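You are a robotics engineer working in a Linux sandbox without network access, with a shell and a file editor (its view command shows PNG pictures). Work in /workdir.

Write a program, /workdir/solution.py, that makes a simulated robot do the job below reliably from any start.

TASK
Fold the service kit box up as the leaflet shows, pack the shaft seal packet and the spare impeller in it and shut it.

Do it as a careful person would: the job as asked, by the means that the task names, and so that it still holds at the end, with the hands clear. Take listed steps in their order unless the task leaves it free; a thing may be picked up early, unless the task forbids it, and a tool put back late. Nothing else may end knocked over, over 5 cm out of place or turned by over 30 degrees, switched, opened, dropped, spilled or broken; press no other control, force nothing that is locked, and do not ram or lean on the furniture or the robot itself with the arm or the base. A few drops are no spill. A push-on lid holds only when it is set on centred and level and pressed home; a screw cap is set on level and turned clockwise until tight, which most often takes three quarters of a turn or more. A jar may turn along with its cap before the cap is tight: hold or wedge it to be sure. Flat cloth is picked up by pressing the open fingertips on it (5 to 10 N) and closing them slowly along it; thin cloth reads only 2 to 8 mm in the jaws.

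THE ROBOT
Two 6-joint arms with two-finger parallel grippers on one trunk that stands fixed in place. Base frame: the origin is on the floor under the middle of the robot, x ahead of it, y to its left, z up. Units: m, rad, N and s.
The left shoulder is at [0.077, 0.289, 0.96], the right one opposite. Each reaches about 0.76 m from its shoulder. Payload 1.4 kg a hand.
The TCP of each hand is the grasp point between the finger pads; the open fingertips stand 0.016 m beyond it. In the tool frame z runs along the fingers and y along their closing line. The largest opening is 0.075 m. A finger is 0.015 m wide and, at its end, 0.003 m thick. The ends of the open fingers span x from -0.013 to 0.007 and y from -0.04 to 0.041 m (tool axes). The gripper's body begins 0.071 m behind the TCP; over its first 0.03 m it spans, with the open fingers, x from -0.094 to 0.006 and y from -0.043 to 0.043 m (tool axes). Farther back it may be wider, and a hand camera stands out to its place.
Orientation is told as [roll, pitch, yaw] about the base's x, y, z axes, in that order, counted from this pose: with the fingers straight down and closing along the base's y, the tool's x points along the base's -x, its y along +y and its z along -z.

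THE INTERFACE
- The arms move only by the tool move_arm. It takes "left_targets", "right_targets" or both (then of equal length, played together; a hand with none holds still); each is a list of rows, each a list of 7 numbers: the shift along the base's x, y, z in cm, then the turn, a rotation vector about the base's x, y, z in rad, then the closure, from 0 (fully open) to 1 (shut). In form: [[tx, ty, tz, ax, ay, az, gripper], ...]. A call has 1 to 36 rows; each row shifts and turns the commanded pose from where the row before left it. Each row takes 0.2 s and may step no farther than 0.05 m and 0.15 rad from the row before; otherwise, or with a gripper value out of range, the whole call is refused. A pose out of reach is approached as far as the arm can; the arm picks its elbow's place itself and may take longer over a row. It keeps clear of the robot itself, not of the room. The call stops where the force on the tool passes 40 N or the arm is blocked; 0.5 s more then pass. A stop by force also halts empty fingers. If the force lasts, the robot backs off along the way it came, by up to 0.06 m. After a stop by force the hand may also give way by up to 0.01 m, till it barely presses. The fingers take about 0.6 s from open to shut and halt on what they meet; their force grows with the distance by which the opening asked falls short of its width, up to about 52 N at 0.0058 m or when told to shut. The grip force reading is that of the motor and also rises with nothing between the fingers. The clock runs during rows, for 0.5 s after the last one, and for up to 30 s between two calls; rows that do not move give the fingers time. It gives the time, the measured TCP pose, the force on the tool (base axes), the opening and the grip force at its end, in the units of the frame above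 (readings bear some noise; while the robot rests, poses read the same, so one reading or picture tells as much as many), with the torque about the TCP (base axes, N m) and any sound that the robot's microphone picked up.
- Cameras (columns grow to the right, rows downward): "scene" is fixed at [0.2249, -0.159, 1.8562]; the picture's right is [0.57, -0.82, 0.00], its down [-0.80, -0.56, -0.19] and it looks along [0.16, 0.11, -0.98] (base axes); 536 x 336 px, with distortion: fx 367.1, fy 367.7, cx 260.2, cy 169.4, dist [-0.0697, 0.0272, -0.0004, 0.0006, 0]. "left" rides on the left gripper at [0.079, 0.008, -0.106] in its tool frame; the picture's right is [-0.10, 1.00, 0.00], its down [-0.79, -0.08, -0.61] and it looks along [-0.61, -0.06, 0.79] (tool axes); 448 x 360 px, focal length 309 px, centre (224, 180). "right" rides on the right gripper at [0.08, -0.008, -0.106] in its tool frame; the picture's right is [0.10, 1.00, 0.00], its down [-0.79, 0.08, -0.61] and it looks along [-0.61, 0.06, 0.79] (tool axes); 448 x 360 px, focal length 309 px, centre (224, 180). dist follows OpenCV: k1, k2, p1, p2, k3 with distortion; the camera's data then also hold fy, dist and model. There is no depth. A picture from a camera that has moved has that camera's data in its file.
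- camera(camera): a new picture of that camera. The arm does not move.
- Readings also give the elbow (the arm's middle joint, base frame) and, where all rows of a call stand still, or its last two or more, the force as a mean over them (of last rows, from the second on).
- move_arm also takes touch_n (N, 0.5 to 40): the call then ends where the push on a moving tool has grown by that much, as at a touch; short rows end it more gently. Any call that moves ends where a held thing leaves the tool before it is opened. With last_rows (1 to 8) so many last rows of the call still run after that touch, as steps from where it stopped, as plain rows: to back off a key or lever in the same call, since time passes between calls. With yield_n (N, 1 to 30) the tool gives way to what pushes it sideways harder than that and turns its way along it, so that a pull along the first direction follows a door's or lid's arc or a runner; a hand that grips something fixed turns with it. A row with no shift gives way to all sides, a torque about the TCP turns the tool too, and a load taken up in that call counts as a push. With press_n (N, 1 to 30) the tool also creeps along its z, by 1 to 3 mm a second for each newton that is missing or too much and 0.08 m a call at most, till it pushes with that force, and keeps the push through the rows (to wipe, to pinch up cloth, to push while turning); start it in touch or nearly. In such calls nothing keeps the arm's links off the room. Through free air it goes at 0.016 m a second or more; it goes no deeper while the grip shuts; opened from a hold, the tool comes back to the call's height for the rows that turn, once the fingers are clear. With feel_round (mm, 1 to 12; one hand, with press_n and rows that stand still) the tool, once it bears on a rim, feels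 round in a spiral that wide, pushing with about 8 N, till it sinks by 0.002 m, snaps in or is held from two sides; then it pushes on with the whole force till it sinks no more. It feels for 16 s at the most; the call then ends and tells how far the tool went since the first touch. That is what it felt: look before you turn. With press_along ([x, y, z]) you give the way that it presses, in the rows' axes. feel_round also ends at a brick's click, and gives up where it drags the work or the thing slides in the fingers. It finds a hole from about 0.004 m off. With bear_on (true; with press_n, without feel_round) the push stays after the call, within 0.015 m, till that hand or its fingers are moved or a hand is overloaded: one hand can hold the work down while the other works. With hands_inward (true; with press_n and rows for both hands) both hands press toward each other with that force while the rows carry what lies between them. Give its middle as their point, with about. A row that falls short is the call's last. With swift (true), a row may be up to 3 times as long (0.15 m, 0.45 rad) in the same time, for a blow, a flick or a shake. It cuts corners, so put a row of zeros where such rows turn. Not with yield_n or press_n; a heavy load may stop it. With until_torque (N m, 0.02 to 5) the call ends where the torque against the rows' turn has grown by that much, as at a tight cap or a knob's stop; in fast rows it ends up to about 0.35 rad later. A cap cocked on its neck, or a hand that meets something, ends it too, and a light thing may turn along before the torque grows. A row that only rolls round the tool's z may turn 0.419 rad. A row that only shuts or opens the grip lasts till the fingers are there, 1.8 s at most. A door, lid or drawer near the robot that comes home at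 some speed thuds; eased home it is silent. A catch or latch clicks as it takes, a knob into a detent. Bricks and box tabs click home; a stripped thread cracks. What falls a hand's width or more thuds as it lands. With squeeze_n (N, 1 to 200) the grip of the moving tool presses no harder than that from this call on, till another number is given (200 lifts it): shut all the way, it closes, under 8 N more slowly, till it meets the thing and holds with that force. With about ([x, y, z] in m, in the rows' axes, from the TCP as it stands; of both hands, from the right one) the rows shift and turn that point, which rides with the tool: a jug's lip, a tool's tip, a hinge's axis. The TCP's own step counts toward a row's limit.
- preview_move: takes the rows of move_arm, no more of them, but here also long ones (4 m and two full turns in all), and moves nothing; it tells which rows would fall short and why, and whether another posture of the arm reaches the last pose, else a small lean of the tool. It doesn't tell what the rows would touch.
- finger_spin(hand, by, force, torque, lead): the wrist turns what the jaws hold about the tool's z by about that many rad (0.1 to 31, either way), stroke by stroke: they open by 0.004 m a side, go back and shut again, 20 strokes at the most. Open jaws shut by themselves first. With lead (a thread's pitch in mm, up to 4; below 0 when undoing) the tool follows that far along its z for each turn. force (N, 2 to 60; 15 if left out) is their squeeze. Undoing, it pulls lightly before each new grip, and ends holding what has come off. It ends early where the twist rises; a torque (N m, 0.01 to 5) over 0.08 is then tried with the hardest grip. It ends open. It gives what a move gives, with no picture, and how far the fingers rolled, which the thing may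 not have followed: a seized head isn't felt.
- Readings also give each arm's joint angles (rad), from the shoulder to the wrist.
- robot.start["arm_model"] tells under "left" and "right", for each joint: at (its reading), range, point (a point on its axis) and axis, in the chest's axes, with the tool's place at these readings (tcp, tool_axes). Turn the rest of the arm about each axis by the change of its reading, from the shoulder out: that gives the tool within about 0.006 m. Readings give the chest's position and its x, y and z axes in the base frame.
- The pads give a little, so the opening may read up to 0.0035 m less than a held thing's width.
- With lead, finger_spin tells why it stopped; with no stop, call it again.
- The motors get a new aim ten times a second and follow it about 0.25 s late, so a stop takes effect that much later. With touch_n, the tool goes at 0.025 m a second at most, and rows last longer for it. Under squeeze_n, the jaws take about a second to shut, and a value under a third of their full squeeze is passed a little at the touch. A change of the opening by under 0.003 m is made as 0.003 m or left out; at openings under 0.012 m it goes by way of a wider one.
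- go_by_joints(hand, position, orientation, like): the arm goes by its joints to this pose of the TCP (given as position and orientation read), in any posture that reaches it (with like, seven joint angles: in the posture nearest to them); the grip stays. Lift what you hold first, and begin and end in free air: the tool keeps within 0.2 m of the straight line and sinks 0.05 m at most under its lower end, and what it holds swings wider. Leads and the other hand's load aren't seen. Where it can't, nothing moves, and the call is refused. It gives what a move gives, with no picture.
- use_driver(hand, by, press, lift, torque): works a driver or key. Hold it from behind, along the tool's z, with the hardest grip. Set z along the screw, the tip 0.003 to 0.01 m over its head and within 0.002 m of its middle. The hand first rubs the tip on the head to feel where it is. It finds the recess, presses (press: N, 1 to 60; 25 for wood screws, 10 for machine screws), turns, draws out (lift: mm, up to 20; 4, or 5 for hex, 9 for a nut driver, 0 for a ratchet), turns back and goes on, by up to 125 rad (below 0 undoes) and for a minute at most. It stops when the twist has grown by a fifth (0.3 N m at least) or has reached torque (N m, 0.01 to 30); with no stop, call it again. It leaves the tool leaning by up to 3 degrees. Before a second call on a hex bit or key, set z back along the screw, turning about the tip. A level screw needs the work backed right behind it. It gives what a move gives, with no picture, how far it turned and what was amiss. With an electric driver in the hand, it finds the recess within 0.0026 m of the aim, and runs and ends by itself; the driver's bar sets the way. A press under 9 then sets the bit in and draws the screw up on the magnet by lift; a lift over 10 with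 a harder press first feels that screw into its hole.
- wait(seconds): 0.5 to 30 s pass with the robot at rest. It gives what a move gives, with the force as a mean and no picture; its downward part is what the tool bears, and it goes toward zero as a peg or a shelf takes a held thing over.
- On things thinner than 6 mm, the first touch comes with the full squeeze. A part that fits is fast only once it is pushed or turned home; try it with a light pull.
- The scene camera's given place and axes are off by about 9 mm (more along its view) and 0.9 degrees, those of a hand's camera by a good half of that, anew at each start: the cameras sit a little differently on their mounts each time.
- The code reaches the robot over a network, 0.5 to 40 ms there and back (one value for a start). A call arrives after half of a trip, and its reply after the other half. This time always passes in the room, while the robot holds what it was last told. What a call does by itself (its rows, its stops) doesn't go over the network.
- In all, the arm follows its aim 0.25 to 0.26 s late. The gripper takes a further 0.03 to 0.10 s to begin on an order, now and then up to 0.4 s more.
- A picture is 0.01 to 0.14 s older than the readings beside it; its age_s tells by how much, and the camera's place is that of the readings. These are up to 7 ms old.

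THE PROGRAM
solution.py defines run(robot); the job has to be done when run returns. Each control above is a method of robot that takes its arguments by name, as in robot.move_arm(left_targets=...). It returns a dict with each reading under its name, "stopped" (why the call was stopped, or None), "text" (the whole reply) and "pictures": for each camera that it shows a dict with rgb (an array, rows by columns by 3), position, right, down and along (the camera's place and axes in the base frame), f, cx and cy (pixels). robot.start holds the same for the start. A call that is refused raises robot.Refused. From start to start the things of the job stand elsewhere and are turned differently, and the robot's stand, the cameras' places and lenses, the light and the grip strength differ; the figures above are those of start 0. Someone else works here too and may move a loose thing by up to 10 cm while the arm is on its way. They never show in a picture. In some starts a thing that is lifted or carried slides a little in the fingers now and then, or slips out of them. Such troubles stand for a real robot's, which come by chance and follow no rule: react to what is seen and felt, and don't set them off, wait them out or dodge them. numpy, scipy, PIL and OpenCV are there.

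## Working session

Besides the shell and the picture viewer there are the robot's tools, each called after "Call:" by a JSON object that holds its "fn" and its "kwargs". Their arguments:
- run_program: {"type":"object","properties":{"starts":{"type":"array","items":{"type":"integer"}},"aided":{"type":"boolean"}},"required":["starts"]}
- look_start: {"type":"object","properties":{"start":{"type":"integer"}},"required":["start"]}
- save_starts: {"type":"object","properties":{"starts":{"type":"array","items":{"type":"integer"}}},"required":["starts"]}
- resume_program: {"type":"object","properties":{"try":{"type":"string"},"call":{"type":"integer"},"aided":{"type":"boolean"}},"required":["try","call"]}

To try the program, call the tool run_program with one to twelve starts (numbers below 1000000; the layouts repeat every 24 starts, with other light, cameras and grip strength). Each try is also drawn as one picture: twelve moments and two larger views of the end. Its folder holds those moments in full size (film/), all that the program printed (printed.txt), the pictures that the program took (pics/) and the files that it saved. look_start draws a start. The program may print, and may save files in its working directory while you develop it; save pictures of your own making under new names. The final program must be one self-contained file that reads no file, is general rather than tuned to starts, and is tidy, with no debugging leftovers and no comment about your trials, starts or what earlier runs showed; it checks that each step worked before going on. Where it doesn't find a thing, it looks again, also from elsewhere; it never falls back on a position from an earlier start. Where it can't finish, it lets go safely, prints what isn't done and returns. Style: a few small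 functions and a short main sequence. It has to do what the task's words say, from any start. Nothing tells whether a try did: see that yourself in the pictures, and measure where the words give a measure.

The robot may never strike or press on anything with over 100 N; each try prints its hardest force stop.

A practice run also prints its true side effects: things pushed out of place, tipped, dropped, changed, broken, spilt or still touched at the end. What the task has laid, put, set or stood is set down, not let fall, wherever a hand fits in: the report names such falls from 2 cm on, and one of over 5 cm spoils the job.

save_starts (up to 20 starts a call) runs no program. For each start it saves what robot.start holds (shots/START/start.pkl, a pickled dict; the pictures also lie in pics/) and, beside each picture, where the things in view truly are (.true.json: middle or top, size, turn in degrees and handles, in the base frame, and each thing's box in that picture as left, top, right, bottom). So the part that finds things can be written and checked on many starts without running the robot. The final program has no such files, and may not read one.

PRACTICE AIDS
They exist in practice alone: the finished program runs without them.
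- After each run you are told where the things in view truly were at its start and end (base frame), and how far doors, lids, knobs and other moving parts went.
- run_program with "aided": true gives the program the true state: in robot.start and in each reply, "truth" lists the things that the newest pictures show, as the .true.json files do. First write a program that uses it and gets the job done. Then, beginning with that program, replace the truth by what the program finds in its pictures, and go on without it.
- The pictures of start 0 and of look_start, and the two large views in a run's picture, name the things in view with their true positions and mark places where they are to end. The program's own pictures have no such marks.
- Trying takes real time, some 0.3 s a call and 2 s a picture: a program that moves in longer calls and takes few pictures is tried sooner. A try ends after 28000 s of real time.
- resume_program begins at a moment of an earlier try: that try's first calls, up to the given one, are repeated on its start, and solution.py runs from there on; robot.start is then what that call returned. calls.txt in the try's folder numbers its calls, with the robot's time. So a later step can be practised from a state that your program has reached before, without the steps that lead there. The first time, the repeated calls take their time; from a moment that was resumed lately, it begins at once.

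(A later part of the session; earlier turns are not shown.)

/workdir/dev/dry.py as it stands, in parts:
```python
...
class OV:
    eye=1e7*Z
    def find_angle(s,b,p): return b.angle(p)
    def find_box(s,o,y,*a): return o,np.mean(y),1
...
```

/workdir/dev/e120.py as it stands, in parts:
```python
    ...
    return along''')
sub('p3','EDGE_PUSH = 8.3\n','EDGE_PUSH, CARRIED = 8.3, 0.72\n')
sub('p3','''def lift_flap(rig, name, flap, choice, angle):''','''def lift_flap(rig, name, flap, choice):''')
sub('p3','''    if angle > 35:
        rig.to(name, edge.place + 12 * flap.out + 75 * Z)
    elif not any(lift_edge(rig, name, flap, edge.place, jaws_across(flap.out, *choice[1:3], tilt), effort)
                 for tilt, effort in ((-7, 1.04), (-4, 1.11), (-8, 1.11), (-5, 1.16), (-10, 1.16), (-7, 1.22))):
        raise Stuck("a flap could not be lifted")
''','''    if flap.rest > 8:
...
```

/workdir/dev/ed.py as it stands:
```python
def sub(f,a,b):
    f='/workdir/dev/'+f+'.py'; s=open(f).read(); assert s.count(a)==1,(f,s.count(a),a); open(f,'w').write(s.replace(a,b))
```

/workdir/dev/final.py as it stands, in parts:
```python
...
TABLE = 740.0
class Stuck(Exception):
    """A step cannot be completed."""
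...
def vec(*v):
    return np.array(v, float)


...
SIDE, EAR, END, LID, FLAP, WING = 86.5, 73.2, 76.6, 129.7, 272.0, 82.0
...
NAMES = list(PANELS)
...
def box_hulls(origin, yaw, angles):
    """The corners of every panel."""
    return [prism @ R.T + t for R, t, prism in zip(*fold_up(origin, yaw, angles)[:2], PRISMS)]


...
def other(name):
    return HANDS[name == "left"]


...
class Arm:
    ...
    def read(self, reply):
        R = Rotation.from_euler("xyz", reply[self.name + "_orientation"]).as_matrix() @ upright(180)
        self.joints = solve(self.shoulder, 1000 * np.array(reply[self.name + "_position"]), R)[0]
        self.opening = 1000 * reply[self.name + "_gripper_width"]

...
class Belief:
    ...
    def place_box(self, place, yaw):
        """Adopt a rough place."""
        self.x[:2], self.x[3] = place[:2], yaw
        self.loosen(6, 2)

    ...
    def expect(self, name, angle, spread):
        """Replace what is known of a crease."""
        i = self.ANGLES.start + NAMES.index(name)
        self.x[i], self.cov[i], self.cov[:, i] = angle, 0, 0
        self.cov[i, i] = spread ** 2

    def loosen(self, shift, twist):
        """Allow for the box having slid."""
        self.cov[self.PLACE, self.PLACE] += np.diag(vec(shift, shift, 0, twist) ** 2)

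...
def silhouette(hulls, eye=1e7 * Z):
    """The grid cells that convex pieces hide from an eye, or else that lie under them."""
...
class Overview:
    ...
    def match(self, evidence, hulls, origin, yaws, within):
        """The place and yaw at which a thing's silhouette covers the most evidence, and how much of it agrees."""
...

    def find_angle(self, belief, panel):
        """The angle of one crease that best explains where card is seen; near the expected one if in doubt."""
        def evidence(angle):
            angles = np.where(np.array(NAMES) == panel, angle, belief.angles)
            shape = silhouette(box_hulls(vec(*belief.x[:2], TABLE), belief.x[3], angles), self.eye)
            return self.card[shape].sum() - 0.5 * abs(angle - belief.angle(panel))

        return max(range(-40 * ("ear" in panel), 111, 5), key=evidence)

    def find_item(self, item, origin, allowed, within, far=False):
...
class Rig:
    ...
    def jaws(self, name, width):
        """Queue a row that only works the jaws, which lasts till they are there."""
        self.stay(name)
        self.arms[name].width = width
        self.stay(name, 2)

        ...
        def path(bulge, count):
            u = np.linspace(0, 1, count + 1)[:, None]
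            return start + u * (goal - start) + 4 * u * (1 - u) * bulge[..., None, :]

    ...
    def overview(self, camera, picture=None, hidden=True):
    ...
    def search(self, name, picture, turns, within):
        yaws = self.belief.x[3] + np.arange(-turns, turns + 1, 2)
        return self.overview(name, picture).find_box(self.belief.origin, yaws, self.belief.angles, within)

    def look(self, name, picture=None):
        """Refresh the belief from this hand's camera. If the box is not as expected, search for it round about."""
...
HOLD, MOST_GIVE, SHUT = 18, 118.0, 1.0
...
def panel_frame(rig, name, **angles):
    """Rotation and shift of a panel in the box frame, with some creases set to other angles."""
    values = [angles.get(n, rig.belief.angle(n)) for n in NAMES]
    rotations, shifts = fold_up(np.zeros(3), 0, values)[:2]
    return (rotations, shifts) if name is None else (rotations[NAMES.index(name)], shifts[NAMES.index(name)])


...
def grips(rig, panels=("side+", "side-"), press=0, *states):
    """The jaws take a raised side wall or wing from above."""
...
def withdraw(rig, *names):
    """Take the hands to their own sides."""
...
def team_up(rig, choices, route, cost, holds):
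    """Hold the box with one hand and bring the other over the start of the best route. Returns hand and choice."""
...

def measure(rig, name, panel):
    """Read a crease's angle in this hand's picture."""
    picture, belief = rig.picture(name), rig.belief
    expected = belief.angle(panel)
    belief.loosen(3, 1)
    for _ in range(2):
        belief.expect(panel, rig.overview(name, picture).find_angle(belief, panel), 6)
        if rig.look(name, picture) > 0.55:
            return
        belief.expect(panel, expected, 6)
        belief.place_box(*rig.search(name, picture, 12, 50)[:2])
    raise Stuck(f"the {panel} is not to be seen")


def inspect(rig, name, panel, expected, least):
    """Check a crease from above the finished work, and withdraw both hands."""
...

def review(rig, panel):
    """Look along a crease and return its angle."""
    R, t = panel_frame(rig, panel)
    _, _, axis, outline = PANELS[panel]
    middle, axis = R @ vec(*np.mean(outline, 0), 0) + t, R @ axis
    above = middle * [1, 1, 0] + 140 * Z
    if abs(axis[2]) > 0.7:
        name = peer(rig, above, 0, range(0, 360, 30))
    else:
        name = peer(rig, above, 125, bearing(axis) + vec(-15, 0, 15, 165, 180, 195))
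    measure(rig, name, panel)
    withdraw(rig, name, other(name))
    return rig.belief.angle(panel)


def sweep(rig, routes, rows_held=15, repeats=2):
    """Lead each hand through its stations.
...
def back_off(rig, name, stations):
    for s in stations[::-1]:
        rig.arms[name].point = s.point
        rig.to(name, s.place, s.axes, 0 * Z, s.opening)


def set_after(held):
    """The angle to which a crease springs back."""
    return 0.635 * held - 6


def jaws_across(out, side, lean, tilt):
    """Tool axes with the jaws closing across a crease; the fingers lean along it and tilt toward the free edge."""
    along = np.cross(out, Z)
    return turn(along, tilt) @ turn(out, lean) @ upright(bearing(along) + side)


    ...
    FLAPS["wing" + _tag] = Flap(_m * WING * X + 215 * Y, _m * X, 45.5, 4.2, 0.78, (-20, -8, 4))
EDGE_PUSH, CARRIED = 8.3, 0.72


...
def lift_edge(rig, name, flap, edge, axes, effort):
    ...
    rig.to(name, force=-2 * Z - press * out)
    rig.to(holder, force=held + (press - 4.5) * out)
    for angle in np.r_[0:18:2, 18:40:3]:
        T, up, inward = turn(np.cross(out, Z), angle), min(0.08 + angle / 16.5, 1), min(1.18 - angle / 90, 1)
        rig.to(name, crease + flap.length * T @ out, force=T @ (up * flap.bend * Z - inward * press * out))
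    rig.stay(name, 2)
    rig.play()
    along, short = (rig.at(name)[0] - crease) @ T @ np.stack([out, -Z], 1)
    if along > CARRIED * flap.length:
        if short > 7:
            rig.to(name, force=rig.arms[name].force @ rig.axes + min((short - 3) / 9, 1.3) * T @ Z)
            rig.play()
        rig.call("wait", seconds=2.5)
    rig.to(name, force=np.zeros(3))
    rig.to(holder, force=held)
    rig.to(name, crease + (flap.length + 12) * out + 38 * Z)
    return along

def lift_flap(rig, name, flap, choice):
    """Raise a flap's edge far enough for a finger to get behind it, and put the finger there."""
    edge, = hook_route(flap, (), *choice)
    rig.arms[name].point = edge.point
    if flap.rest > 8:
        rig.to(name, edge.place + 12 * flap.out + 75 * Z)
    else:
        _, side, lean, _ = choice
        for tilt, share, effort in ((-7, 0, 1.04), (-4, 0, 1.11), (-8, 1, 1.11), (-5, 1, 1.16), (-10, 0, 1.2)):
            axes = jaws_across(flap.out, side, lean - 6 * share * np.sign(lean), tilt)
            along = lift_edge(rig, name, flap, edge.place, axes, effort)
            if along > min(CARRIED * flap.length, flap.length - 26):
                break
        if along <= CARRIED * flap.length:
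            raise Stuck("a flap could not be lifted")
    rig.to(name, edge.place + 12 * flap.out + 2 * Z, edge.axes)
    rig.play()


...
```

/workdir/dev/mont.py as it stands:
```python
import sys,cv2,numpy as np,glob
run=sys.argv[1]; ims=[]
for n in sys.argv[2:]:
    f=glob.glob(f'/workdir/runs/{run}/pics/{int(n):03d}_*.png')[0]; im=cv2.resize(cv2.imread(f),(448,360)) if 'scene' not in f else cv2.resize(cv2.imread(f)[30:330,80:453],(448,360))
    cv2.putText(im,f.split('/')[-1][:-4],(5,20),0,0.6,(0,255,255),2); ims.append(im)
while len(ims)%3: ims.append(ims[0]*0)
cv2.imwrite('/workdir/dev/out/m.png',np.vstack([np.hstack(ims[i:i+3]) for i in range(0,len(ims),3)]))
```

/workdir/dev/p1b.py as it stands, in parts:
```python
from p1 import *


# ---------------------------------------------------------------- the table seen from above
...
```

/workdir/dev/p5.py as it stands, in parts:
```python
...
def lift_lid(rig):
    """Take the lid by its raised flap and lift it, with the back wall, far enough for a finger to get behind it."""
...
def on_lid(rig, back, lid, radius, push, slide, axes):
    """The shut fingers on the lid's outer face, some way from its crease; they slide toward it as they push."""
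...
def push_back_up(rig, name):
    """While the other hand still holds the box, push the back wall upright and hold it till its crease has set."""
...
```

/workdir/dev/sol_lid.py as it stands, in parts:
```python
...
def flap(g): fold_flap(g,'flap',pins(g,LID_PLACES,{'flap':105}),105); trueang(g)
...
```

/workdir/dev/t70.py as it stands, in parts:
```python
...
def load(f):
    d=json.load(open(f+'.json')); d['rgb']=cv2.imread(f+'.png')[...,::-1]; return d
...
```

View /workdir/runs/133_start2023/film.png

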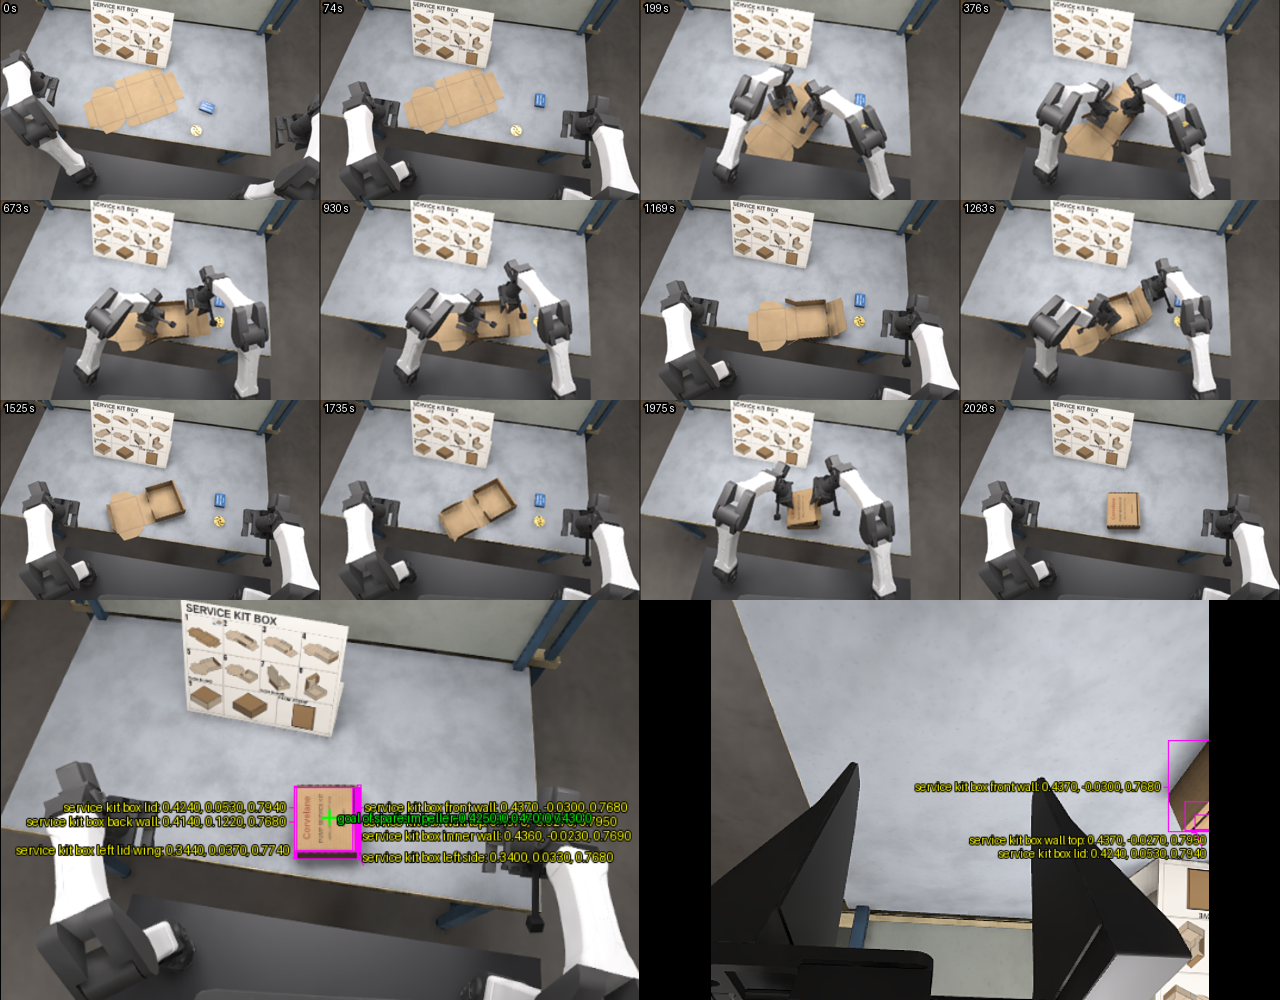

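```bash
cd /workdir; python dev/mont.py 133_start2023 275 278 296 307 325 336 354 366 440 459 478 502; cat > dev/t73.py <<'E'
import glob,sys,os
run,p0,p1=sys.argv[1],int(sys.argv[2]),int(sys.argv[3])
F=sorted(glob.glob(f'/workdir/runs/{run}/pics/*.png'),key=lambda f:int(os.path.basename(f).split('_')[0]))[3:]
L=[l.split() for l in open(f'/workdir/runs/{run}/calls.txt')]
k=0;out=[]
for a,l in zip(L,L[1:]):
    if l[3]=='camera':
        n=os.path.basename(F[k])[:-4]; k+=1; cur=int(n.split('_')[0])
        if p0<=cur<=p1: print(' '.join(out)); print(n,end=': ')
        out=[]
    else: out.append(('' if l[3]=='move_arm' else l[3][:1])+'%.1f'%(float(l[1])-float(a[1])))
E
python dev/t73.py 133_start2023 270 660
```

```text
1.6 4.9 7.8 0.9 0.9 1.0 0.9 6.6 3.7 1.8
270_right: 3.3 4.6 3.7
275_left: 3.8 2.2
278_right: 4.0 4.6 w3.0 2.7 1.6 1.3 1.4 1.3 1.4 1.1 1.2 1.1 0.9 1.0 3.5 2.6
296_right: 2.6 5.4
299_scene: 2.4
301_right: 2.2 3.7
304_left: 3.8 2.4
307_right: 4.0 4.6 w3.0 2.8 1.5 1.4 1.3 1.4 1.3 1.7 1.2 1.1 1.0 0.9 3.6 2.6
325_right: 2.9 5.2
328_scene: 2.2
330_right: 2.1 3.7
333_left: 3.7 2.2
336_right: 4.0 4.5 w3.1 2.7 1.6 1.3 1.4 1.3 1.4 1.1 1.1 1.2 0.9 1.0 3.5 2.4
354_right: 2.7 5.4 3.5
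358_left: 3.8 2.0
362_right: 1.5
364_right: 3.7
366_right: 3.7 3.3 1.6 1.3 1.4 1.1 1.1 1.2 0.9 1.0 2.9 3.8 1.3 1.4 1.3 1.4 1.1 1.1 1.2 1.1 1.0 0.9 1.0 0.9 1.0 0.9 1.0 0.9 1.0 0.9 0.9 1.0 0.9 1.0 0.9 4.2 1.7 2.2 3.8 2.3 2.2 1.5 2.1 3.8 2.6 2.1 1.8 2.4 3.7 2.6 2.1 1.8 2.1 3.8 2.5 2.2 1.7 2.2 3.7 2.6 2.1 1.8 1.9 3.8 2.5 2.2 1.5 8.0 4.2 4.2
440_scene: 2.3
442_right: 2.9 4.2
445_left: 4.8
447_scene: 2.0
449_right: 2.7 3.7
452_left: 4.0 2.2
455_right: 1.4
457_right: 2.9
459_right: 2.8 4.0 4.5 w3.1 2.7 1.6 1.3 1.4 1.3 1.3 1.7 1.2 1.1 0.9 1.0 3.5 2.4
478_right: 3.4 4.4
481_scene: 2.2
483_right: 2.7 4.4
486_left: 1.3
488_left: 2.8
490_left: 4.2
492_scene: 2.0
494_right: 2.2 3.5
497_left: 3.8 2.3
500_right: 1.4
502_right: 1.6 4.0 4.5 w3.0 2.8 1.5 1.4 1.3 1.4 1.3 1.7 1.1 1.2 0.9 1.0 3.5 2.6
521_right: 2.8 5.4 4.3
525_left: 4.0 2.1
528_right: 3.6 1.5 1.4 1.3 1.2 1.1 1.1 1.0 0.9 3.0 3.9 1.4 1.3 1.4 1.3 1.2 1.1 1.2 1.1 1.0 1.4 1.5 0.9 1.0 0.9 0.9 1.0 0.9 1.0 0.9 1.0 0.9 1.0 0.9 3.9 1.8 2.1 3.8 2.5 2.2 1.7 2.2 3.7 2.6 2.1 1.8 2.1 3.8 2.5 2.2 1.7 2.2 3.7 2.5 2.2 1.7 2.2 3.7 2.6 2.1 1.8 2.1 3.8 2.5 2.2 1.5 8.0 4.2 5.0
601_scene: 2.0
603_right: 2.2 4.4
606_left: 3.8 2.2
609_right: 1.4
611_right: 1.6 4.0 4.5 w3.1 2.7 1.6 1.3 1.4 1.3 1.4 1.6 1.2 1.1 1.0 0.9 3.6 2.5
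629_right: 2.8 6.0 4.2
634_left: 1.4
636_left: 6.0
638_left: 3.9
640_scene: 
641_scene: 
642_scene: 3.9
644_left: 2.0 3.9 0.7 2.6 1.5 2.8
651_left: 3.6 4.0
654_left: 5.0
656_scene: 2.7
658_right: 
```

View /workdir/dev/out/m.png

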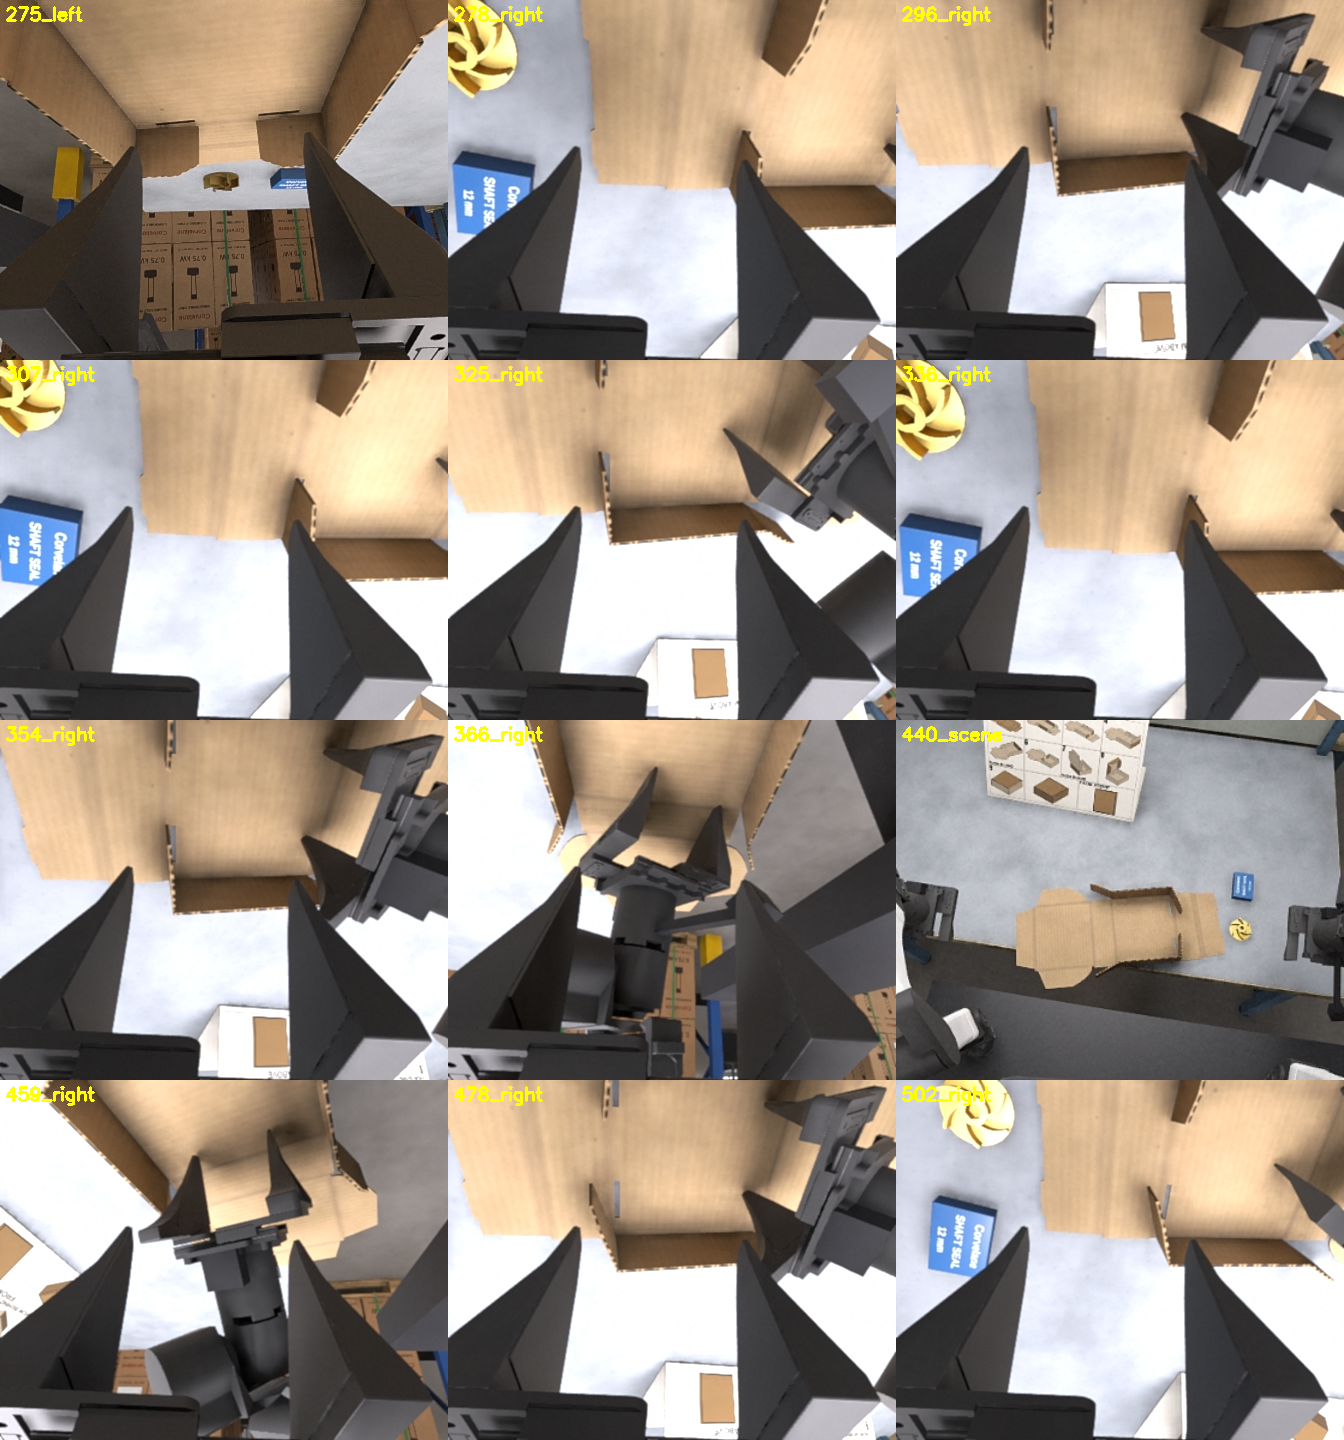

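```bash
cd /workdir; cat > dev/t74.py <<'E'
import glob,re,sys
for f in sorted(sum([glob.glob(f'/workdir/runs/{b}_*/log.txt') for b in sys.argv[1:]],[])):
    s=open(f).read()
    if '== ep' not in s: continue
    head,s=s.split('== ep'); s=s.split('== front')[0]
    o=[re.sub(r' w\d+\.\d g\d+','',l.split(' ',1)[1]) for l in s.split('\n') if re.match(r'\d+ (lifted|released|SETB)',l)]
    sh=re.findall(r'share \S+ (\w+ \(.*?\))',s)
    print(f.split('/')[3][9:],re.findall(r'box\[.*?\] -?\d+',open(f).read().split('== front')[-1])[:1],sh[:1],' | '.join(re.sub(r'[lr]:\S+ ','',x) for x in o)[:170])
E
python dev/t74.py 126 127 128 129 130 131 132
```

```text
1201 ['box[416  57 741] 26'] ['right (-12, 0, 6, -28)'] lifted 88 -9 P-0,4,-2 fr=12 tp=53 in=14 | released P0,-0,-3 bk=0 fr=-0 tp=27 in=-0
1211 ['box[367 -44 741] 27'] ['right (0, 0, 0, -28)'] lifted 72 -20 P0,0,1 tp=6 in=-2 | lifted 84 -9 P-0,4,0 fr=11 tp=62 in=13 | released P-0,-0,-2 fr=0 tp=33 in=0
1212 ['box[417  57 741] 26'] ['right (-12, 0, 6, -28)'] lifted 69 -25 P-0,-0,1 tp=9 in=-2 | lifted 83 -10 P-1,4,0 fr=10 tp=63 in=13 | released P-0,-1,-2 fr=-0 tp=34 in=0
1213 ['box[386  43 741] 28'] ['right (0, 0, 6, -28)'] lifted 88 -11 P-0,4,-3 fr=11 tp=58 in=14 | released P0,-0,-4 fr=0 tp=31 in=-0
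1214 ['box[404  68 741] 27'] ['right (0, 0, 6, -28)'] lifted 92 -9 P-0,5,-2 fr=15 tp=44 in=14 | released P0,-0,-3 fr=1 tp=22 in=-0
1215 ['box[381  -5 741] 12'] ['right (0, 0, 0, -28)'] lifted 75 -20 P1,0,1 tp=8 in=-2 | lifted 86 -9 P0,4,0 fr=12 tp=57 in=13 | released P-0,-0,-1 fr=-0 tp=30 in=0
1216 ['box[407  67 741] 29'] ['right (-12, 0, 6, -28)'] lifted 93 -9 P-1,5,-1 fr=16 in=15 tp=45 | released P0,-0,-1 ld=-0 fr=2 in=-0 tp=22
1217 ['box[415  60 741] 27'] ['right (-12, 0, 6, -28)'] lifted 89 -11 P0,4,-3 fr=13 tp=55 in=14 | released P0,-0,-2 fr=-0 tp=29 in=-0
1218 ['box[402  49 741] 25'] ['right (0, 0, 6, -28)'] lifted 88 -10 P-0,4,-1 fr=11 tp=56 in=14 | released P-0,-0,-2 fr=0 tp=29 in=-0
1219 ['box[378  -7 741] 11'] ['right (0, 0, 0, -28)'] lifted 77 -19 P1,0,3 tp=6 in=-2 | lifted 87 -9 P0,4,2 fr=12 tp=57 in=14 | released P0,0,1 fr=0 tp=29 in=-0
1220 ['box[399 -29 741] 7'] ['right (0, 0, 0, -28)'] lifted 74 -23 P1,-0,1 tp=9 in=-2 | lifted 85 -9 P0,3,1 fr=14 tp=57 in=13 | released P-0,-1,-1 fr=0 tp=30 in=-0
1221 ['box[408  67 741] 28'] ['right (-12, 0, 6, -28)'] lifted 70 -25 P0,0,0 in=-2 tp=5 | lifted 84 -16 P-0,3,-2 in=11 tp=64 fr=14 | released P0,-0,-2 in=0 tp=34 fr=-0
1222 ['box[404  62 741] 27'] ['right (-12, 0, 6, -28)'] lifted 89 -10 P-0,4,-0 fr=14 tp=53 in=14 | released P-0,-0,-1 fr=0 tp=27 in=-0
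1223 ['box[419  58 741] 26'] ['right (-12, 0, 6, -28)'] lifted 71 -26 P0,0,0 tp=4 in=-2 | lifted 86 -15 P-0,4,-3 fr=13 tp=60 in=14 | released P0,-0,-2 fr=-0 tp=31 in=-0
1224 ['box[414  55 741] 25'] ['right (-12, 0, 6, -28)'] lifted 71 -23 P0,1,-0 tp=8 in=-2 | lifted 83 -11 P-0,4,-1 fr=12 tp=58 in=13 | released P0,-0,-2 fr=0 tp=30 in=0
1226 ['box[417  53 741] 25'] ['right (-12, 0, 6, -28)'] lifted 88 -11 P-0,4,-1 fr=12 tp=56 in=14 | released P-0,-0,-1 fr=-0 tp=29 in=-0
1228 ['box[403  54 741] 28'] ['right (0, 0, 6, -28)'] lifted 99 -6 P0,6,-4 fr=23 tp=21 in=14 | released P1,-0,-3 fr=6 tp=7 in=-0
1231 ['box[413  65 741] 27'] ['right (-12, 0, 6, -28)'] lifted 70 -23 P0,0,-0 tp=9 in=-2 | lifted 83 -11 P0,4,-2 fr=13 tp=58 in=13 | released P0,-0,-3 fr=-0 tp=31 in=0
1235 ['box[368 -27 741] 27'] ['right (0, 0, 0, -28)'] lifted 87 -11 P0,3,-1 fr=8 tp=63 in=14 | released P-0,-0,-1 fr=-0 tp=34 in=0
1240 ['box[404  63 741] 29'] ['right (0, 0, 6, -28)'] lifted 95 -16 P0,4,-5 fr=23 tp=40 in=14 | released P0,-0,-1 fr=6 tp=18 in=-0
1300 ['box[404  57 741] 28'] ['right (0, 0, 6, -28)'] lifted 71 -26 P0,0,-2 tp=8 in=-2 | lifted 84 -13 P-0,3,-2 fr=14 tp=60 in=13 | released P0,-1,-2 fr=0 tp=32 in=-0
1301 ['box[414  55 741] 26'] ['right (-12, 0, 6, -28)'] lifted 93 -7 P0,5,-2 fr=15 tp=42 in=14 | released P1,-0,-3 fr=1 tp=21 in=-0
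1302 ['box[418  65 741] 27'] ['right (-12, 0, 6, -28)'] lifted 70 -24 P-0,0,1 tp=3 in=-2 | lifted 86 -15 P0,4,-3 fr=12 tp=61 in=14 | released P1,-0,-3 fr=0 tp=32 in=-0
1303 ['box[381   1 741] 14'] ['right (0, 0, 0, -28)'] lifted 90 -9 P0,4,1 fr=12 tp=52 in=14 | released P-0,-0,-1 fr=0 tp=27 in=-0
1304 ['box[418  62 741] 27'] ['right (0, 0, 6, -28)'] lifted 70 -28 P-0,0,-0 tp=4 in=-2 | lifted 87 -14 P-1,4,-0 fr=14 tp=58 in=13 | released P-0,-0,0 fr=1 tp=30 in=-0
1305 ['box[390  49 741] 28'] ['right (0, 0, 6, -28)'] lifted 89 -11 P-1,4,0 fr=13 tp=53 in=14 | released P0,-0,0 fr=-0 tp=27 bk=0 in=-0
1306 ['box[412  62 741] 27'] ['right (-12, 0, 6, -28)'] lifted 73 -26 P0,1,-2 tp=4 in=-2 | lifted 87 -17 P0,4,-4 fr=17 tp=57 in=12 | released P0,-0,-2 fr=2 tp=30 in=-0
1307 ['box[371 -38 741] 27'] ['right (0, 0, 0, -28)'] lifted 72 -23 P-0,-0,0 tp=11 in=-2 | lifted 84 -9 P-0,4,-1 fr=12 tp=56 in=13 | released P-0,-0,-1 fr=-0 tp=29 in=0
1308 ['box[415  56 741] 25'] ['right (-12, 0, 6, -28)'] lifted 88 -9 P-0,4,-1 fr=11 tp=58 in=14 | released P0,-0,-2 fr=-0 tp=30 in=0
1309 ['box[380  42 741] 30'] ['right (0, 0, 6, -28)'] lifted 69 -22 P-0,0,1 tp=8 in=-2 | lifted 83 -13 P-0,3,-2 fr=12 tp=60 in=13 | released P0,-0,-1 fr=-0 tp=32 in=0
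1310 ['box[405  64 741] 27'] ['right (-12, 0, 6, -28)'] lifted 70 -26 P-0,-0,1 tp=8 in=-2 | lifted 84 -11 P-1,4,-0 fr=12 tp=58 in=13 | released P0,-1,-3 fr=0 tp=30 in=0
1311 ['box[415  61 741] 26'] ['right (-12, 0, 6, -28)'] lifted 97 -5 P-0,5,-1 fr=17 tp=32 in=14 | released P0,-0,-2 fr=3 tp=14 in=-0
1312 ['box[410  73 741] 30'] ['right (-12, 0, 6, -28)'] lifted 106 -7 P-0,5,-2 in=13 tp=14 fr=31 | released P0,-0,-0 in=-0 tp=-0 fr=10
1313 ['box[417  63 741] 26'] ['right (-12, 0, 6, -28)'] lifted 101 -4 P-0,4,-0 fr=18 tp=34 in=14 | released P0,-0,-1 fr=4 tp=14 in=-0
1314 ['box[411  52 741] 25'] ['right (0, 0, 6, -28)'] lifted 102 -2 P0,5,-1 fr=17 tp=33 in=14 | released P-0,-0,-1 fr=3 tp=14 in=-0
1315 ['box[414  56 741] 25'] ['right (-12, 0, 6, -28)'] lifted 107 -4 P0,5,-2 fr=28 tp=15 in=14 | released P-0,-0,-1 fr=9 tp=-0 in=-0
1316 ['box[400 -23 741] 8'] ['right (0, 0, 0, -28)'] lifted 105 -2 P-0,5,0 fr=26 tp=16 in=14 | released P-0,0,1 fr=8 tp=3 in=-0
1317 ['box[410  64 741] 27'] ['right (-12, 0, 6, -28)'] lifted 79 -20 P-0,0,1 tp=5 in=-2 | lifted 97 -3 P-0,4,0 fr=21 tp=25 in=13 | released P-0,-0,-1 fr=5 tp=9 in=-0
1318 ['box[403  63 741] 27'] ['right (-12, 0, 6, -28)'] lifted 102 -2 P-0,5,-0 fr=20 tp=29 in=14 | released P-0,-0,0 fr=4 tp=11 in=-0
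1319 ['box[417  62 741] 26'] ['right (-12, 0, 6, -28)'] lifted 80 -21 P0,0,-0 fr=2 in=-2 | released P0,-0,-2 | SETBACK the front does not stay folded P0,0,-2 | lifted 104 -3 P-0,5,-1 fr=25 tp=19 in=14 | released P1,0,-2 fr=8 t
1320 ['box[415  51 741] 26'] ['right (-12, 0, 6, -28)'] lifted 105 -3 P0,5,-1 fr=28 tp=15 in=14 | released P-0,-0,-1 fr=9 tp=2 in=-0
1321 ['box[415  60 741] 26'] ['right (-12, 0, 6, -28)'] lifted 103 -4 P0,5,-2 fr=28 tp=14 in=13 | released P0,-0,-3 fr=9 tp=-0 in=-0
1322 ['box[416  52 741] 25'] ['right (-12, 0, 6, -28)'] lifted 104 -3 P-0,5,-0 fr=26 tp=15 in=14 | released P-0,-0,-0 s-=88 fr=7 tp=-2 in=-1
1323 ['box[416  67 741] 27'] ['right (-12, 0, 6, -28)'] lifted 104 -2 P-0,5,-0 fr=26 tp=14 in=13 | released P0,-0,-1 fr=8 tp=-1 in=-0
```

```bash
cd /workdir; cat > dev/t75.py <<'E'
import glob,re,sys
T='room sm sp em ep front roll bp bm flap wm wp'.split()
for tag,key in (('sm','s-'),('sp','s\+'),('flap','fl'),('wm','w-'),('wp','w\+')):
  o=[]
  for f in sorted(sum([glob.glob(f'/workdir/runs/{b}_*/log.txt') for b in sys.argv[1:]],[])):
    s=open(f).read()
    if '== '+tag not in s: continue
    s=s.split('== '+T[T.index(tag)-1]+' ')[1].split('== '+tag)[0]
    for l in s.split('\n'):
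        m=re.match(r'\d+ lifted (\S+) (\S+)',l)
        if m: a=re.search(key+r'=(-?\d+)',l); o.append((int(m[1]),int(m[2]),int(a[1]) if a else 0))
  print(tag,sorted(o))
E
python dev/t75.py 132; grep -h SETB runs/132_*/log.txt | cut -c1-100; diff <(sed -n '/^def lift_edge/,/^def lift_flap/p' dev/p3_131.py) <(sed -n '/^def lift_edge/,/^def lift_flap/p' dev/p3.py); ls dev/p3_*
```

```text
sm [(13, -43, 2), (14, -42, 0), (15, -42, 4), (16, -43, 0), (16, -42, 12), (16, -33, 5), (17, -49, 0), (17, -37, 9), (17, -36, 2), (17, -34, 5), (19, -42, 6), (19, -31, 7), (21, -37, 7), (32, -24, 83), (46, -9, 58), (47, -7, 54), (49, -7, 52), (49, -7, 52), (50, -4, 48), (50, 4, 41), (51, -5, 48), (51, 3, 40), (52, 4, 35), (52, 6, 31), (52, 8, 30)]
sp [(18, -10, 0), (21, -13, 0), (22, -17, 5), (22, -12, 0), (26, -12, 3), (26, -11, 1), (26, -10, 2), (27, -18, 6), (27, -13, 4), (28, -13, 4), (28, -12, 5), (49, 2, 44), (49, 3, 37), (49, 10, 23), (50, 7, 30), (51, 1, 40), (51, 2, 41), (51, 8, 30), (51, 8, 33), (51, 9, 26), (52, 5, 34), (52, 8, 30), (52, 11, 24)]
flap [(15, -32, 11), (16, -25, 3), (18, -27, 9), (18, -23, 4), (19, -22, 3), (20, -24, 11), (21, -24, 10), (28, -20, 79), (39, -7, 57), (39, -3, 41), (40, -3, 42), (41, -5, 51), (43, -2, 44), (43, -1, 38), (44, -3, 40), (44, -2, 39), (44, -1, 38), (45, -3, 42)]
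wm [(2, -51, 0), (4, -52, 0), (4, -50, 0), (5, -45, 1), (5, -40, 0), (6, -66, 1), (6, -62, 0), (6, -43, 0), (6, -43, 3), (7, -56, 0), (7, -54, 0), (7, -49, 1), (7, -46, 0), (7, -46, 2), (8, -69, 0), (8, -66, 1), (8, -51, 0), (8, -49, 4), (9, -54, 0), (10, -48, 0), (10, -46, 0), (13, -62, 0), (40, -7, 56), (43, -3, 47), (43, 0, 41), (43, 1, 40), (44, -6, 48), (44, -4, 45), (44, 8, 26), (45, 1, 39), (45, 8, 26), (45, 9, 20), (45, 9, 24), (46, 9, 15)]
wp [(-16, -29, 4), (-6, -25, 7), (1, -27, 6), (3, -26, 3), (3, -25, 3), (4, -28, 0), (4, -25, 0), (5, -27, 6), (5, -26, 5), (10, -22, 8), (42, -3, 49), (42, -3, 50), (43, -2, 47), (43, -1, 43), (43, -1, 44), (43, 1, 41), (43, 2, 42), (44, 5, 34), (44, 5, 36), (44, 8, 30), (45, 6, 30), (45, 8, 27)]
85 SETBACK a flap could not be lifted l:41,17,5 P-1,0,-17 w74.9 g0
354 SETBACK a flap could not be lifted l:14,273,30 P8,17,31 w74.9 g0
142 SETBACK a flap could not be lifted l:98,-2,27 P9,1,1 w74.5 g0
385 SETBACK a flap could not be lifted l:9,270,32 P6,14,18 w75.0 g0
447 SETBACK a flap could not be lifted l:79,216,1 P0,1,-19 w75.0 g0
467 SETBACK a move fell short l:75,187,2 P-2,-0,-18 w75.0 g0
540 SETBACK the wing+ does not stay folded l:78,476,191 P1,0,-4 w75.0 g0 w+=98
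376 SETBACK a flap could not be lifted l:4,274,33 P5,8,5 w75.0 g0
427 SETBACK a move was cut short: stopped in row 21 (left hand): the arm was blocked (hand on someth
446 SETBACK a move was cut short: stopped in row 21 (left hand): the arm was blocked (hand on the ot
527 SETBACK the wing+ does not stay folded l:-77,477,188 P1,0,-3 w74.5 g0 w+=99
131 SETBACK a flap could not be lifted l:96,-3,27 P9,2,1 w74.8 g0
366 SETBACK a flap could not be lifted l:12,270,32 P5,14,19 w74.5 g0
464 SETBACK the wing- does not stay folded l:80,475,188 P0,-0,-2 w75.0 g0
381 SETBACK a flap could not be lifted l:82,216,4 P-1,1,-19 w74.9 g0
393 SETBACK a move fell short l:78,184,3 P-2,1,-16 w74.9 g0
516 SETBACK the packet is not in the jaws l:-122,393,190 P0,1,-2 w74.9 g0
293 SETBACK the front does not stay folded l:8,397,189 P0,0,-2 w74.8 g0
409 SETBACK a move was cut short: stopped in row 21 (left hand): the arm was blocked (hand on someth
16a17,20
>     if (edge - rig.at(name)[0]) @ out > 14:
>         rig.to(name, edge + 9 * out, force=0 * Z)
>         rig.play()
>         raise Stuck("a flap's edge was not felt")
21,22c25,26
<         T = turn(np.cross(out, Z), angle)
<         rig.to(name, crease + flap.length * T @ out, force=T @ (flap.bend * min(0.08 + angle / 16.5, 1) * Z - press * out))
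---
>         T, up, inward = turn(np.cross(out, Z), angle), min(0.08 + angle / 16.5, 1), min(1.18 - angle / 90, 1)
>         rig.to(name, crease + flap.length * T @ out, force=T @ (up * flap.bend * Z - inward * press * out))
28,29c32,33
<         if short > 10:
<             rig.to(name, force=rig.arms[name].force @ rig.axes + min((short - 5) / 9, 1.3) * T @ Z)
---
>         if short > 7:
>             rig.to(name, force=rig.arms[name].force @ rig.axes + min((short - 3) / 9, 1.3) * T @ Z)
dev/p3_071.py
dev/p3_073.py
dev/p3_119.py
dev/p3_121.py
dev/p3_123.py
dev/p3_124.py
dev/p3_129.py
dev/p3_130.py
dev/p3_131.py
dev/p3_132.py
dev/p3_133.py
dev/p3_old.py
dev/p3_pinch.py
dev/p3_pump.py
dev/p3_two.py/workdir/dev/t75.py:3: SyntaxWarning: invalid escape sequence '\+'
  for tag,key in (('sm','s-'),('sp','s\+'),('flap','fl'),('wm','w-'),('wp','w\+')):
/workdir/dev/t75.py:3: SyntaxWarning: invalid escape sequence '\+'
  for tag,key in (('sm','s-'),('sp','s\+'),('flap','fl'),('wm','w-'),('wp','w\+')):
```

```bash
cd /workdir/dev; cat > /tmp/e1.py <<'E'
from ed import sub
# threshold for a carried edge
sub('p3','EDGE_PUSH, CARRIED = 8.3, 0.72\n','''EDGE_PUSH = 8.3


def carried(flap, along):
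    """Whether a finger that ends this far from the crease is still at the flap's edge."""
    return along > max(0.72 * flap.length, flap.length - 21)
''')
sub('p3','    if along > CARRIED * flap.length:\n','    if carried(flap, along):\n')
sub('p3','            if along > min(CARRIED * flap.length, flap.length - 26):\n','            if along > flap.length - 25:\n')
sub('p3','        if along <= CARRIED * flap.length:\n','        if not carried(flap, along):\n')
# two creases at once
sub('p1b','''    def find_angle(self, belief, panel):
        """The angle of one crease that best explains where card is seen; near the expected one if in doubt."""
        def evidence(angle):
            angles = np.where(np.array(NAMES) == panel, angle, belief.angles)
            shape = silhouette(box_hulls(vec(*belief.x[:2], TABLE), belief.x[3], angles), self.eye)
            return self.card[shape].sum() - 0.5 * abs(angle - belief.angle(panel))

        return max(range(-40 * ("ear" in panel), 111, 5), key=evidence)
''','''    def find_angles(self, belief, panels):
        """The angles of creases that best explain where card is seen; near the expected ones if in doubt."""
        def evidence(values):
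            angles = belief.angles.copy()
            angles[[NAMES.index(panel) for panel in panels]] = values
            shape = silhouette(box_hulls(vec(*belief.x[:2], TABLE), belief.x[3], angles), self.eye)
            return self.card[shape].sum() - 0.5 * np.abs(angles - belief.angles).sum()

        return max(product(*(range(-40 * ("ear" in panel), 111, 5) for panel in panels)), key=evidence)
''')
sub('p1b','from p1 import *\n','from p1 import *\nfrom itertools import product\n')
sub('p3','''def measure(rig, name, panel):
    """Read a crease's angle in this hand's picture."""
    picture, belief = rig.picture(name), rig.belief
    expected = belief.angle(panel)
    belief.loosen(3, 1)
    for _ in range(2):
        belief.expect(panel, rig.overview(name, picture).find_angle(belief, panel), 6)
        print("coarse", belief.angle(panel), end=" ")
        if rig.look(name, picture) > 0.55:
            print("measure", panel, round(belief.angle(panel)))
            return
        belief.expect(panel, expected, 6)
        belief.place_box(*rig.search(name, picture, 12, 50)[:2])
    raise Stuck(f"the {panel} is not to be seen")
''','''def measure(rig, name, *panels):
    """Read the angles of creases in this hand's picture."""
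    picture, belief = rig.picture(name), rig.belief
    expected = [belief.angle(panel) for panel in panels]
    belief.loosen(3, 1)
    for _ in range(2):
        for panel, angle in zip(panels, rig.overview(name, picture).find_angles(belief, panels)):
            belief.expect(panel, angle, 6)
        print("coarse", *map(belief.angle, panels), end=" ")
        if rig.look(name, picture) > 0.55:
            print("measure", *panels, *(round(belief.angle(panel)) for panel in panels))
            return
        for panel, angle in zip(panels, expected):
            belief.expect(panel, angle, 6)
        belief.place_box(*rig.search(name, picture, 12, 50)[:2])
    raise Stuck(f"the {panels[0]} is not to be seen")
''')
sub('p3','''def review(rig, panel):
    """Look along a crease and return its angle."""''','''def review(rig, panel, *parallel):
    """Look along a crease and return its angle. Creases that run parallel to it may be read along with it."""''')
sub('p3','''    measure(rig, name, panel)
    withdraw(rig, name, other(name))
    return rig''','''    measure(rig, name, panel, *parallel)
    withdraw(rig, name, other(name))
    return rig''')
sub('dry','def find_angle(s,b,p): return b.angle(p)','def find_angles(s,b,p): return [b.angle(x) for x in p]')
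E
python /tmp/e1.py 2>&1 || PYTHONPATH=. python /tmp/e1.py
cat > t76.py <<'E'
import sys,pickle,glob,time,os
from p6 import *
np.set_printoptions(precision=1,suppress=True)
for f in sorted(glob.glob('ck/13[12]_*_back.pkl')):
    g,_,T,n=pickle.load(open(f,'rb')); run=os.path.basename(f)[:-9]
    for h,a in g.arms.items(): a.cal=g.belief.x[g.belief.CAL[h]]
    P=[p for p in pickle.load(open(f'../runs/{run}/pics.pkl','rb')) if p['n']<=n][-1]
    for h,a in g.arms.items(): a.read(P['r'])
    g.picture=lambda c:P['pic']
    g.belief.x[:2]+=np.random.default_rng(n).normal(size=2)*2.5
    g.belief.expect('back',42,6); g.belief.expect('lid',0,.05)
    t=time.time(); print(run,T['back']['now'],T['lid']['now'],end=' '); measure(g,P['cam'],'back','lid')
print(time.time()-t)
E
python t76.py
```

```text
Traceback (most recent call last):
  File "/tmp/e1.py", line 1, in <module>
    from ed import sub
ModuleNotFoundError: No module named 'ed'
131_start1300 41.1 0.3 coarse 40.0 5.0 measure back lid 40 5
131_start1301 40.9 0.3 coarse 40.0 0.0 measure back lid 38 4
131_start1302 40.9 0.3 coarse 40.0 0.0 measure back lid 39 3
131_start1303 40.7 0.3 coarse 35.0 10.0 measure back lid 38 4
131_start1304 41.1 0.3 coarse 35.0 10.0 measure back lid 39 3
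131_start1305 41.3 0.3 coarse 40.0 0.0 measure back lid 40 1
131_start1306 40.3 0.2 coarse 35.0 10.0 measure back lid 37 3
131_start1307 41.3 0.3 coarse 40.0 0.0 measure back lid 41 -1
131_start1308 41.2 0.3 coarse 45.0 0.0 measure back lid 42 1
131_start1309 41.3 0.3 coarse 40.0 0.0 measure back lid 41 3
131_start1310 41.0 0.3 coarse 35.0 10.0 measure back lid 39 3
131_start1311 41.3 0.3 coarse 40.0 5.0 measure back lid 38 4
132_start1312 41.7 0.3 coarse 40.0 5.0 measure back lid 40 2
132_start1313 41.3 0.3 coarse 40.0 5.0 measure back lid 40 2
132_start1314 41.1 0.3 coarse 45.0 0.0 measure back lid 42 -2
132_start1315 41.1 0.3 coarse 40.0 5.0 measure back lid 40 3
132_start1316 41.0 0.3 coarse 40.0 5.0 measure back lid 40 2
132_start1317 41.0 0.3 coarse 40.0 5.0 measure back lid 39 2
132_start1318 40.9 0.3 coarse 40.0 0.0 measure back lid 39 2
132_start1319 41.2 0.3 coarse 40.0 5.0 measure back lid 40 2
132_start1320 41.0 0.3 coarse 40.0 5.0 measure back lid 40 3
132_start1321 41.3 0.3 coarse 40.0 0.0 measure back lid 39 2
132_start1322 41.0 0.3 coarse 40.0 5.0 measure back lid 38 4
132_start1323 41.0 0.3 coarse 35.0 10.0 measure back lid 39 2
0.2920868396759033
```

```bash
cd /workdir/dev; cat > e2.py <<'E'
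from ed import sub
sub('p5','''def best_route(rig''','''def push_bent_lid(rig):
    """Push the back wall up by a lid that has bent: the hand sets that lid upright, then a finger reaches its crease."""
    low, bent = rig.belief.angle("back"), rig.belief.angle("lid")
    backs = np.linspace(low + 0.55 * max(90 - low - bent, 0), np.clip(116 - bent, 55, 80), 8)

    def route(slide, side, lean):
        axes = jaws_across(Y, side, lean, -27)
        stations = [on_lid(rig, back, max(bent + 6, 91 - back), 12, push, slide, axes)
                    for back, push in zip(backs, np.linspace(1.3, 5, 8))]
        R, t = panel_frame(rig, "lid")
        start = vec(slide, (R @ (FLAP * Y) + t)[1] + 50, max(stations[0].place[2] - 25, 14))
        return [stations[0]._replace(place=place, force=-push * Y)
                for place, push in zip(np.linspace(start, stations[0].place, 6), (0, 0, 0, 0.4, 0.8))] + stations

    choices = list(product((-35, 0, 35), (0, 180), range(-24, 25, 6)))
    name, choice = team_up(rig, choices, route, [(lean / 35) ** 2 + abs(slide) / 300 for slide, _, lean in choices],
                           grips(rig, ("side+", "side-"), 8, {"back": backs[-1], "lid": bent + 10}))
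    stations = route(*choice)
    rig.jaws(name, SHUT)
    sweep(rig, {name: stations}, 30)
    back_off(rig, name, stations[3:])
    withdraw(rig, name, other(name))
    rig.belief.expect("back", set_after(backs[-1]), 6)


def best_route(rig''')
sub('p6','''    if rig.retries:
        rig.belief.expect("lid", rig.belief.angle("lid"), 20)
    if not rig.retries or review(rig, "back") < 32:
        push_back_up(rig, lift_lid(rig))
    if review(rig, "back") < 30:
        raise Stuck("the back wall does not stay up")
''','''    def stands():
        return review(rig, "back", "lid") > np.interp(rig.belief.angle("lid"), (40, 60), (30, 22))

    if rig.retries and stands():
        return
    if rig.belief.angle("lid") > 25:
        push_bent_lid(rig)
    else:
        push_back_up(rig, lift_lid(rig))
    if not stands():
        raise Stuck("the back wall does not stay up")
''')
E
python e2.py; sed -n '/^def lift_lid/,/^def on_lid/p' p5.py | head -12
```

```text
def lift_lid(rig):
    """Take the lid by its raised flap and lift it, with the back wall, far enough for a finger to get behind it."""
    def route(slide, side, lean, backs=(0, 0, 30, 56)):
        stations = []
        for k, back in enumerate(backs):
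            flap = np.clip(rig.belief.angle("flap"), 66, 76) + np.interp(back, (0, 56), (5, -10))
            R, t = panel_frame(rig, "flap", back=back, flap=flap)
            place, axes = R @ vec(slide, FLAP + 22, CARD / 2) + t, jaws_across(Y, side, lean, back + flap - 90)
            stations.append(Station(place, axes, 0 if k else 66, TIP, None, min(back / 12, 1.3) * turn(X, back) @ Z))
        return stations

    choices = list(product((-35, 0, 35), (0, 180), range(-24, 25, 6)))
```

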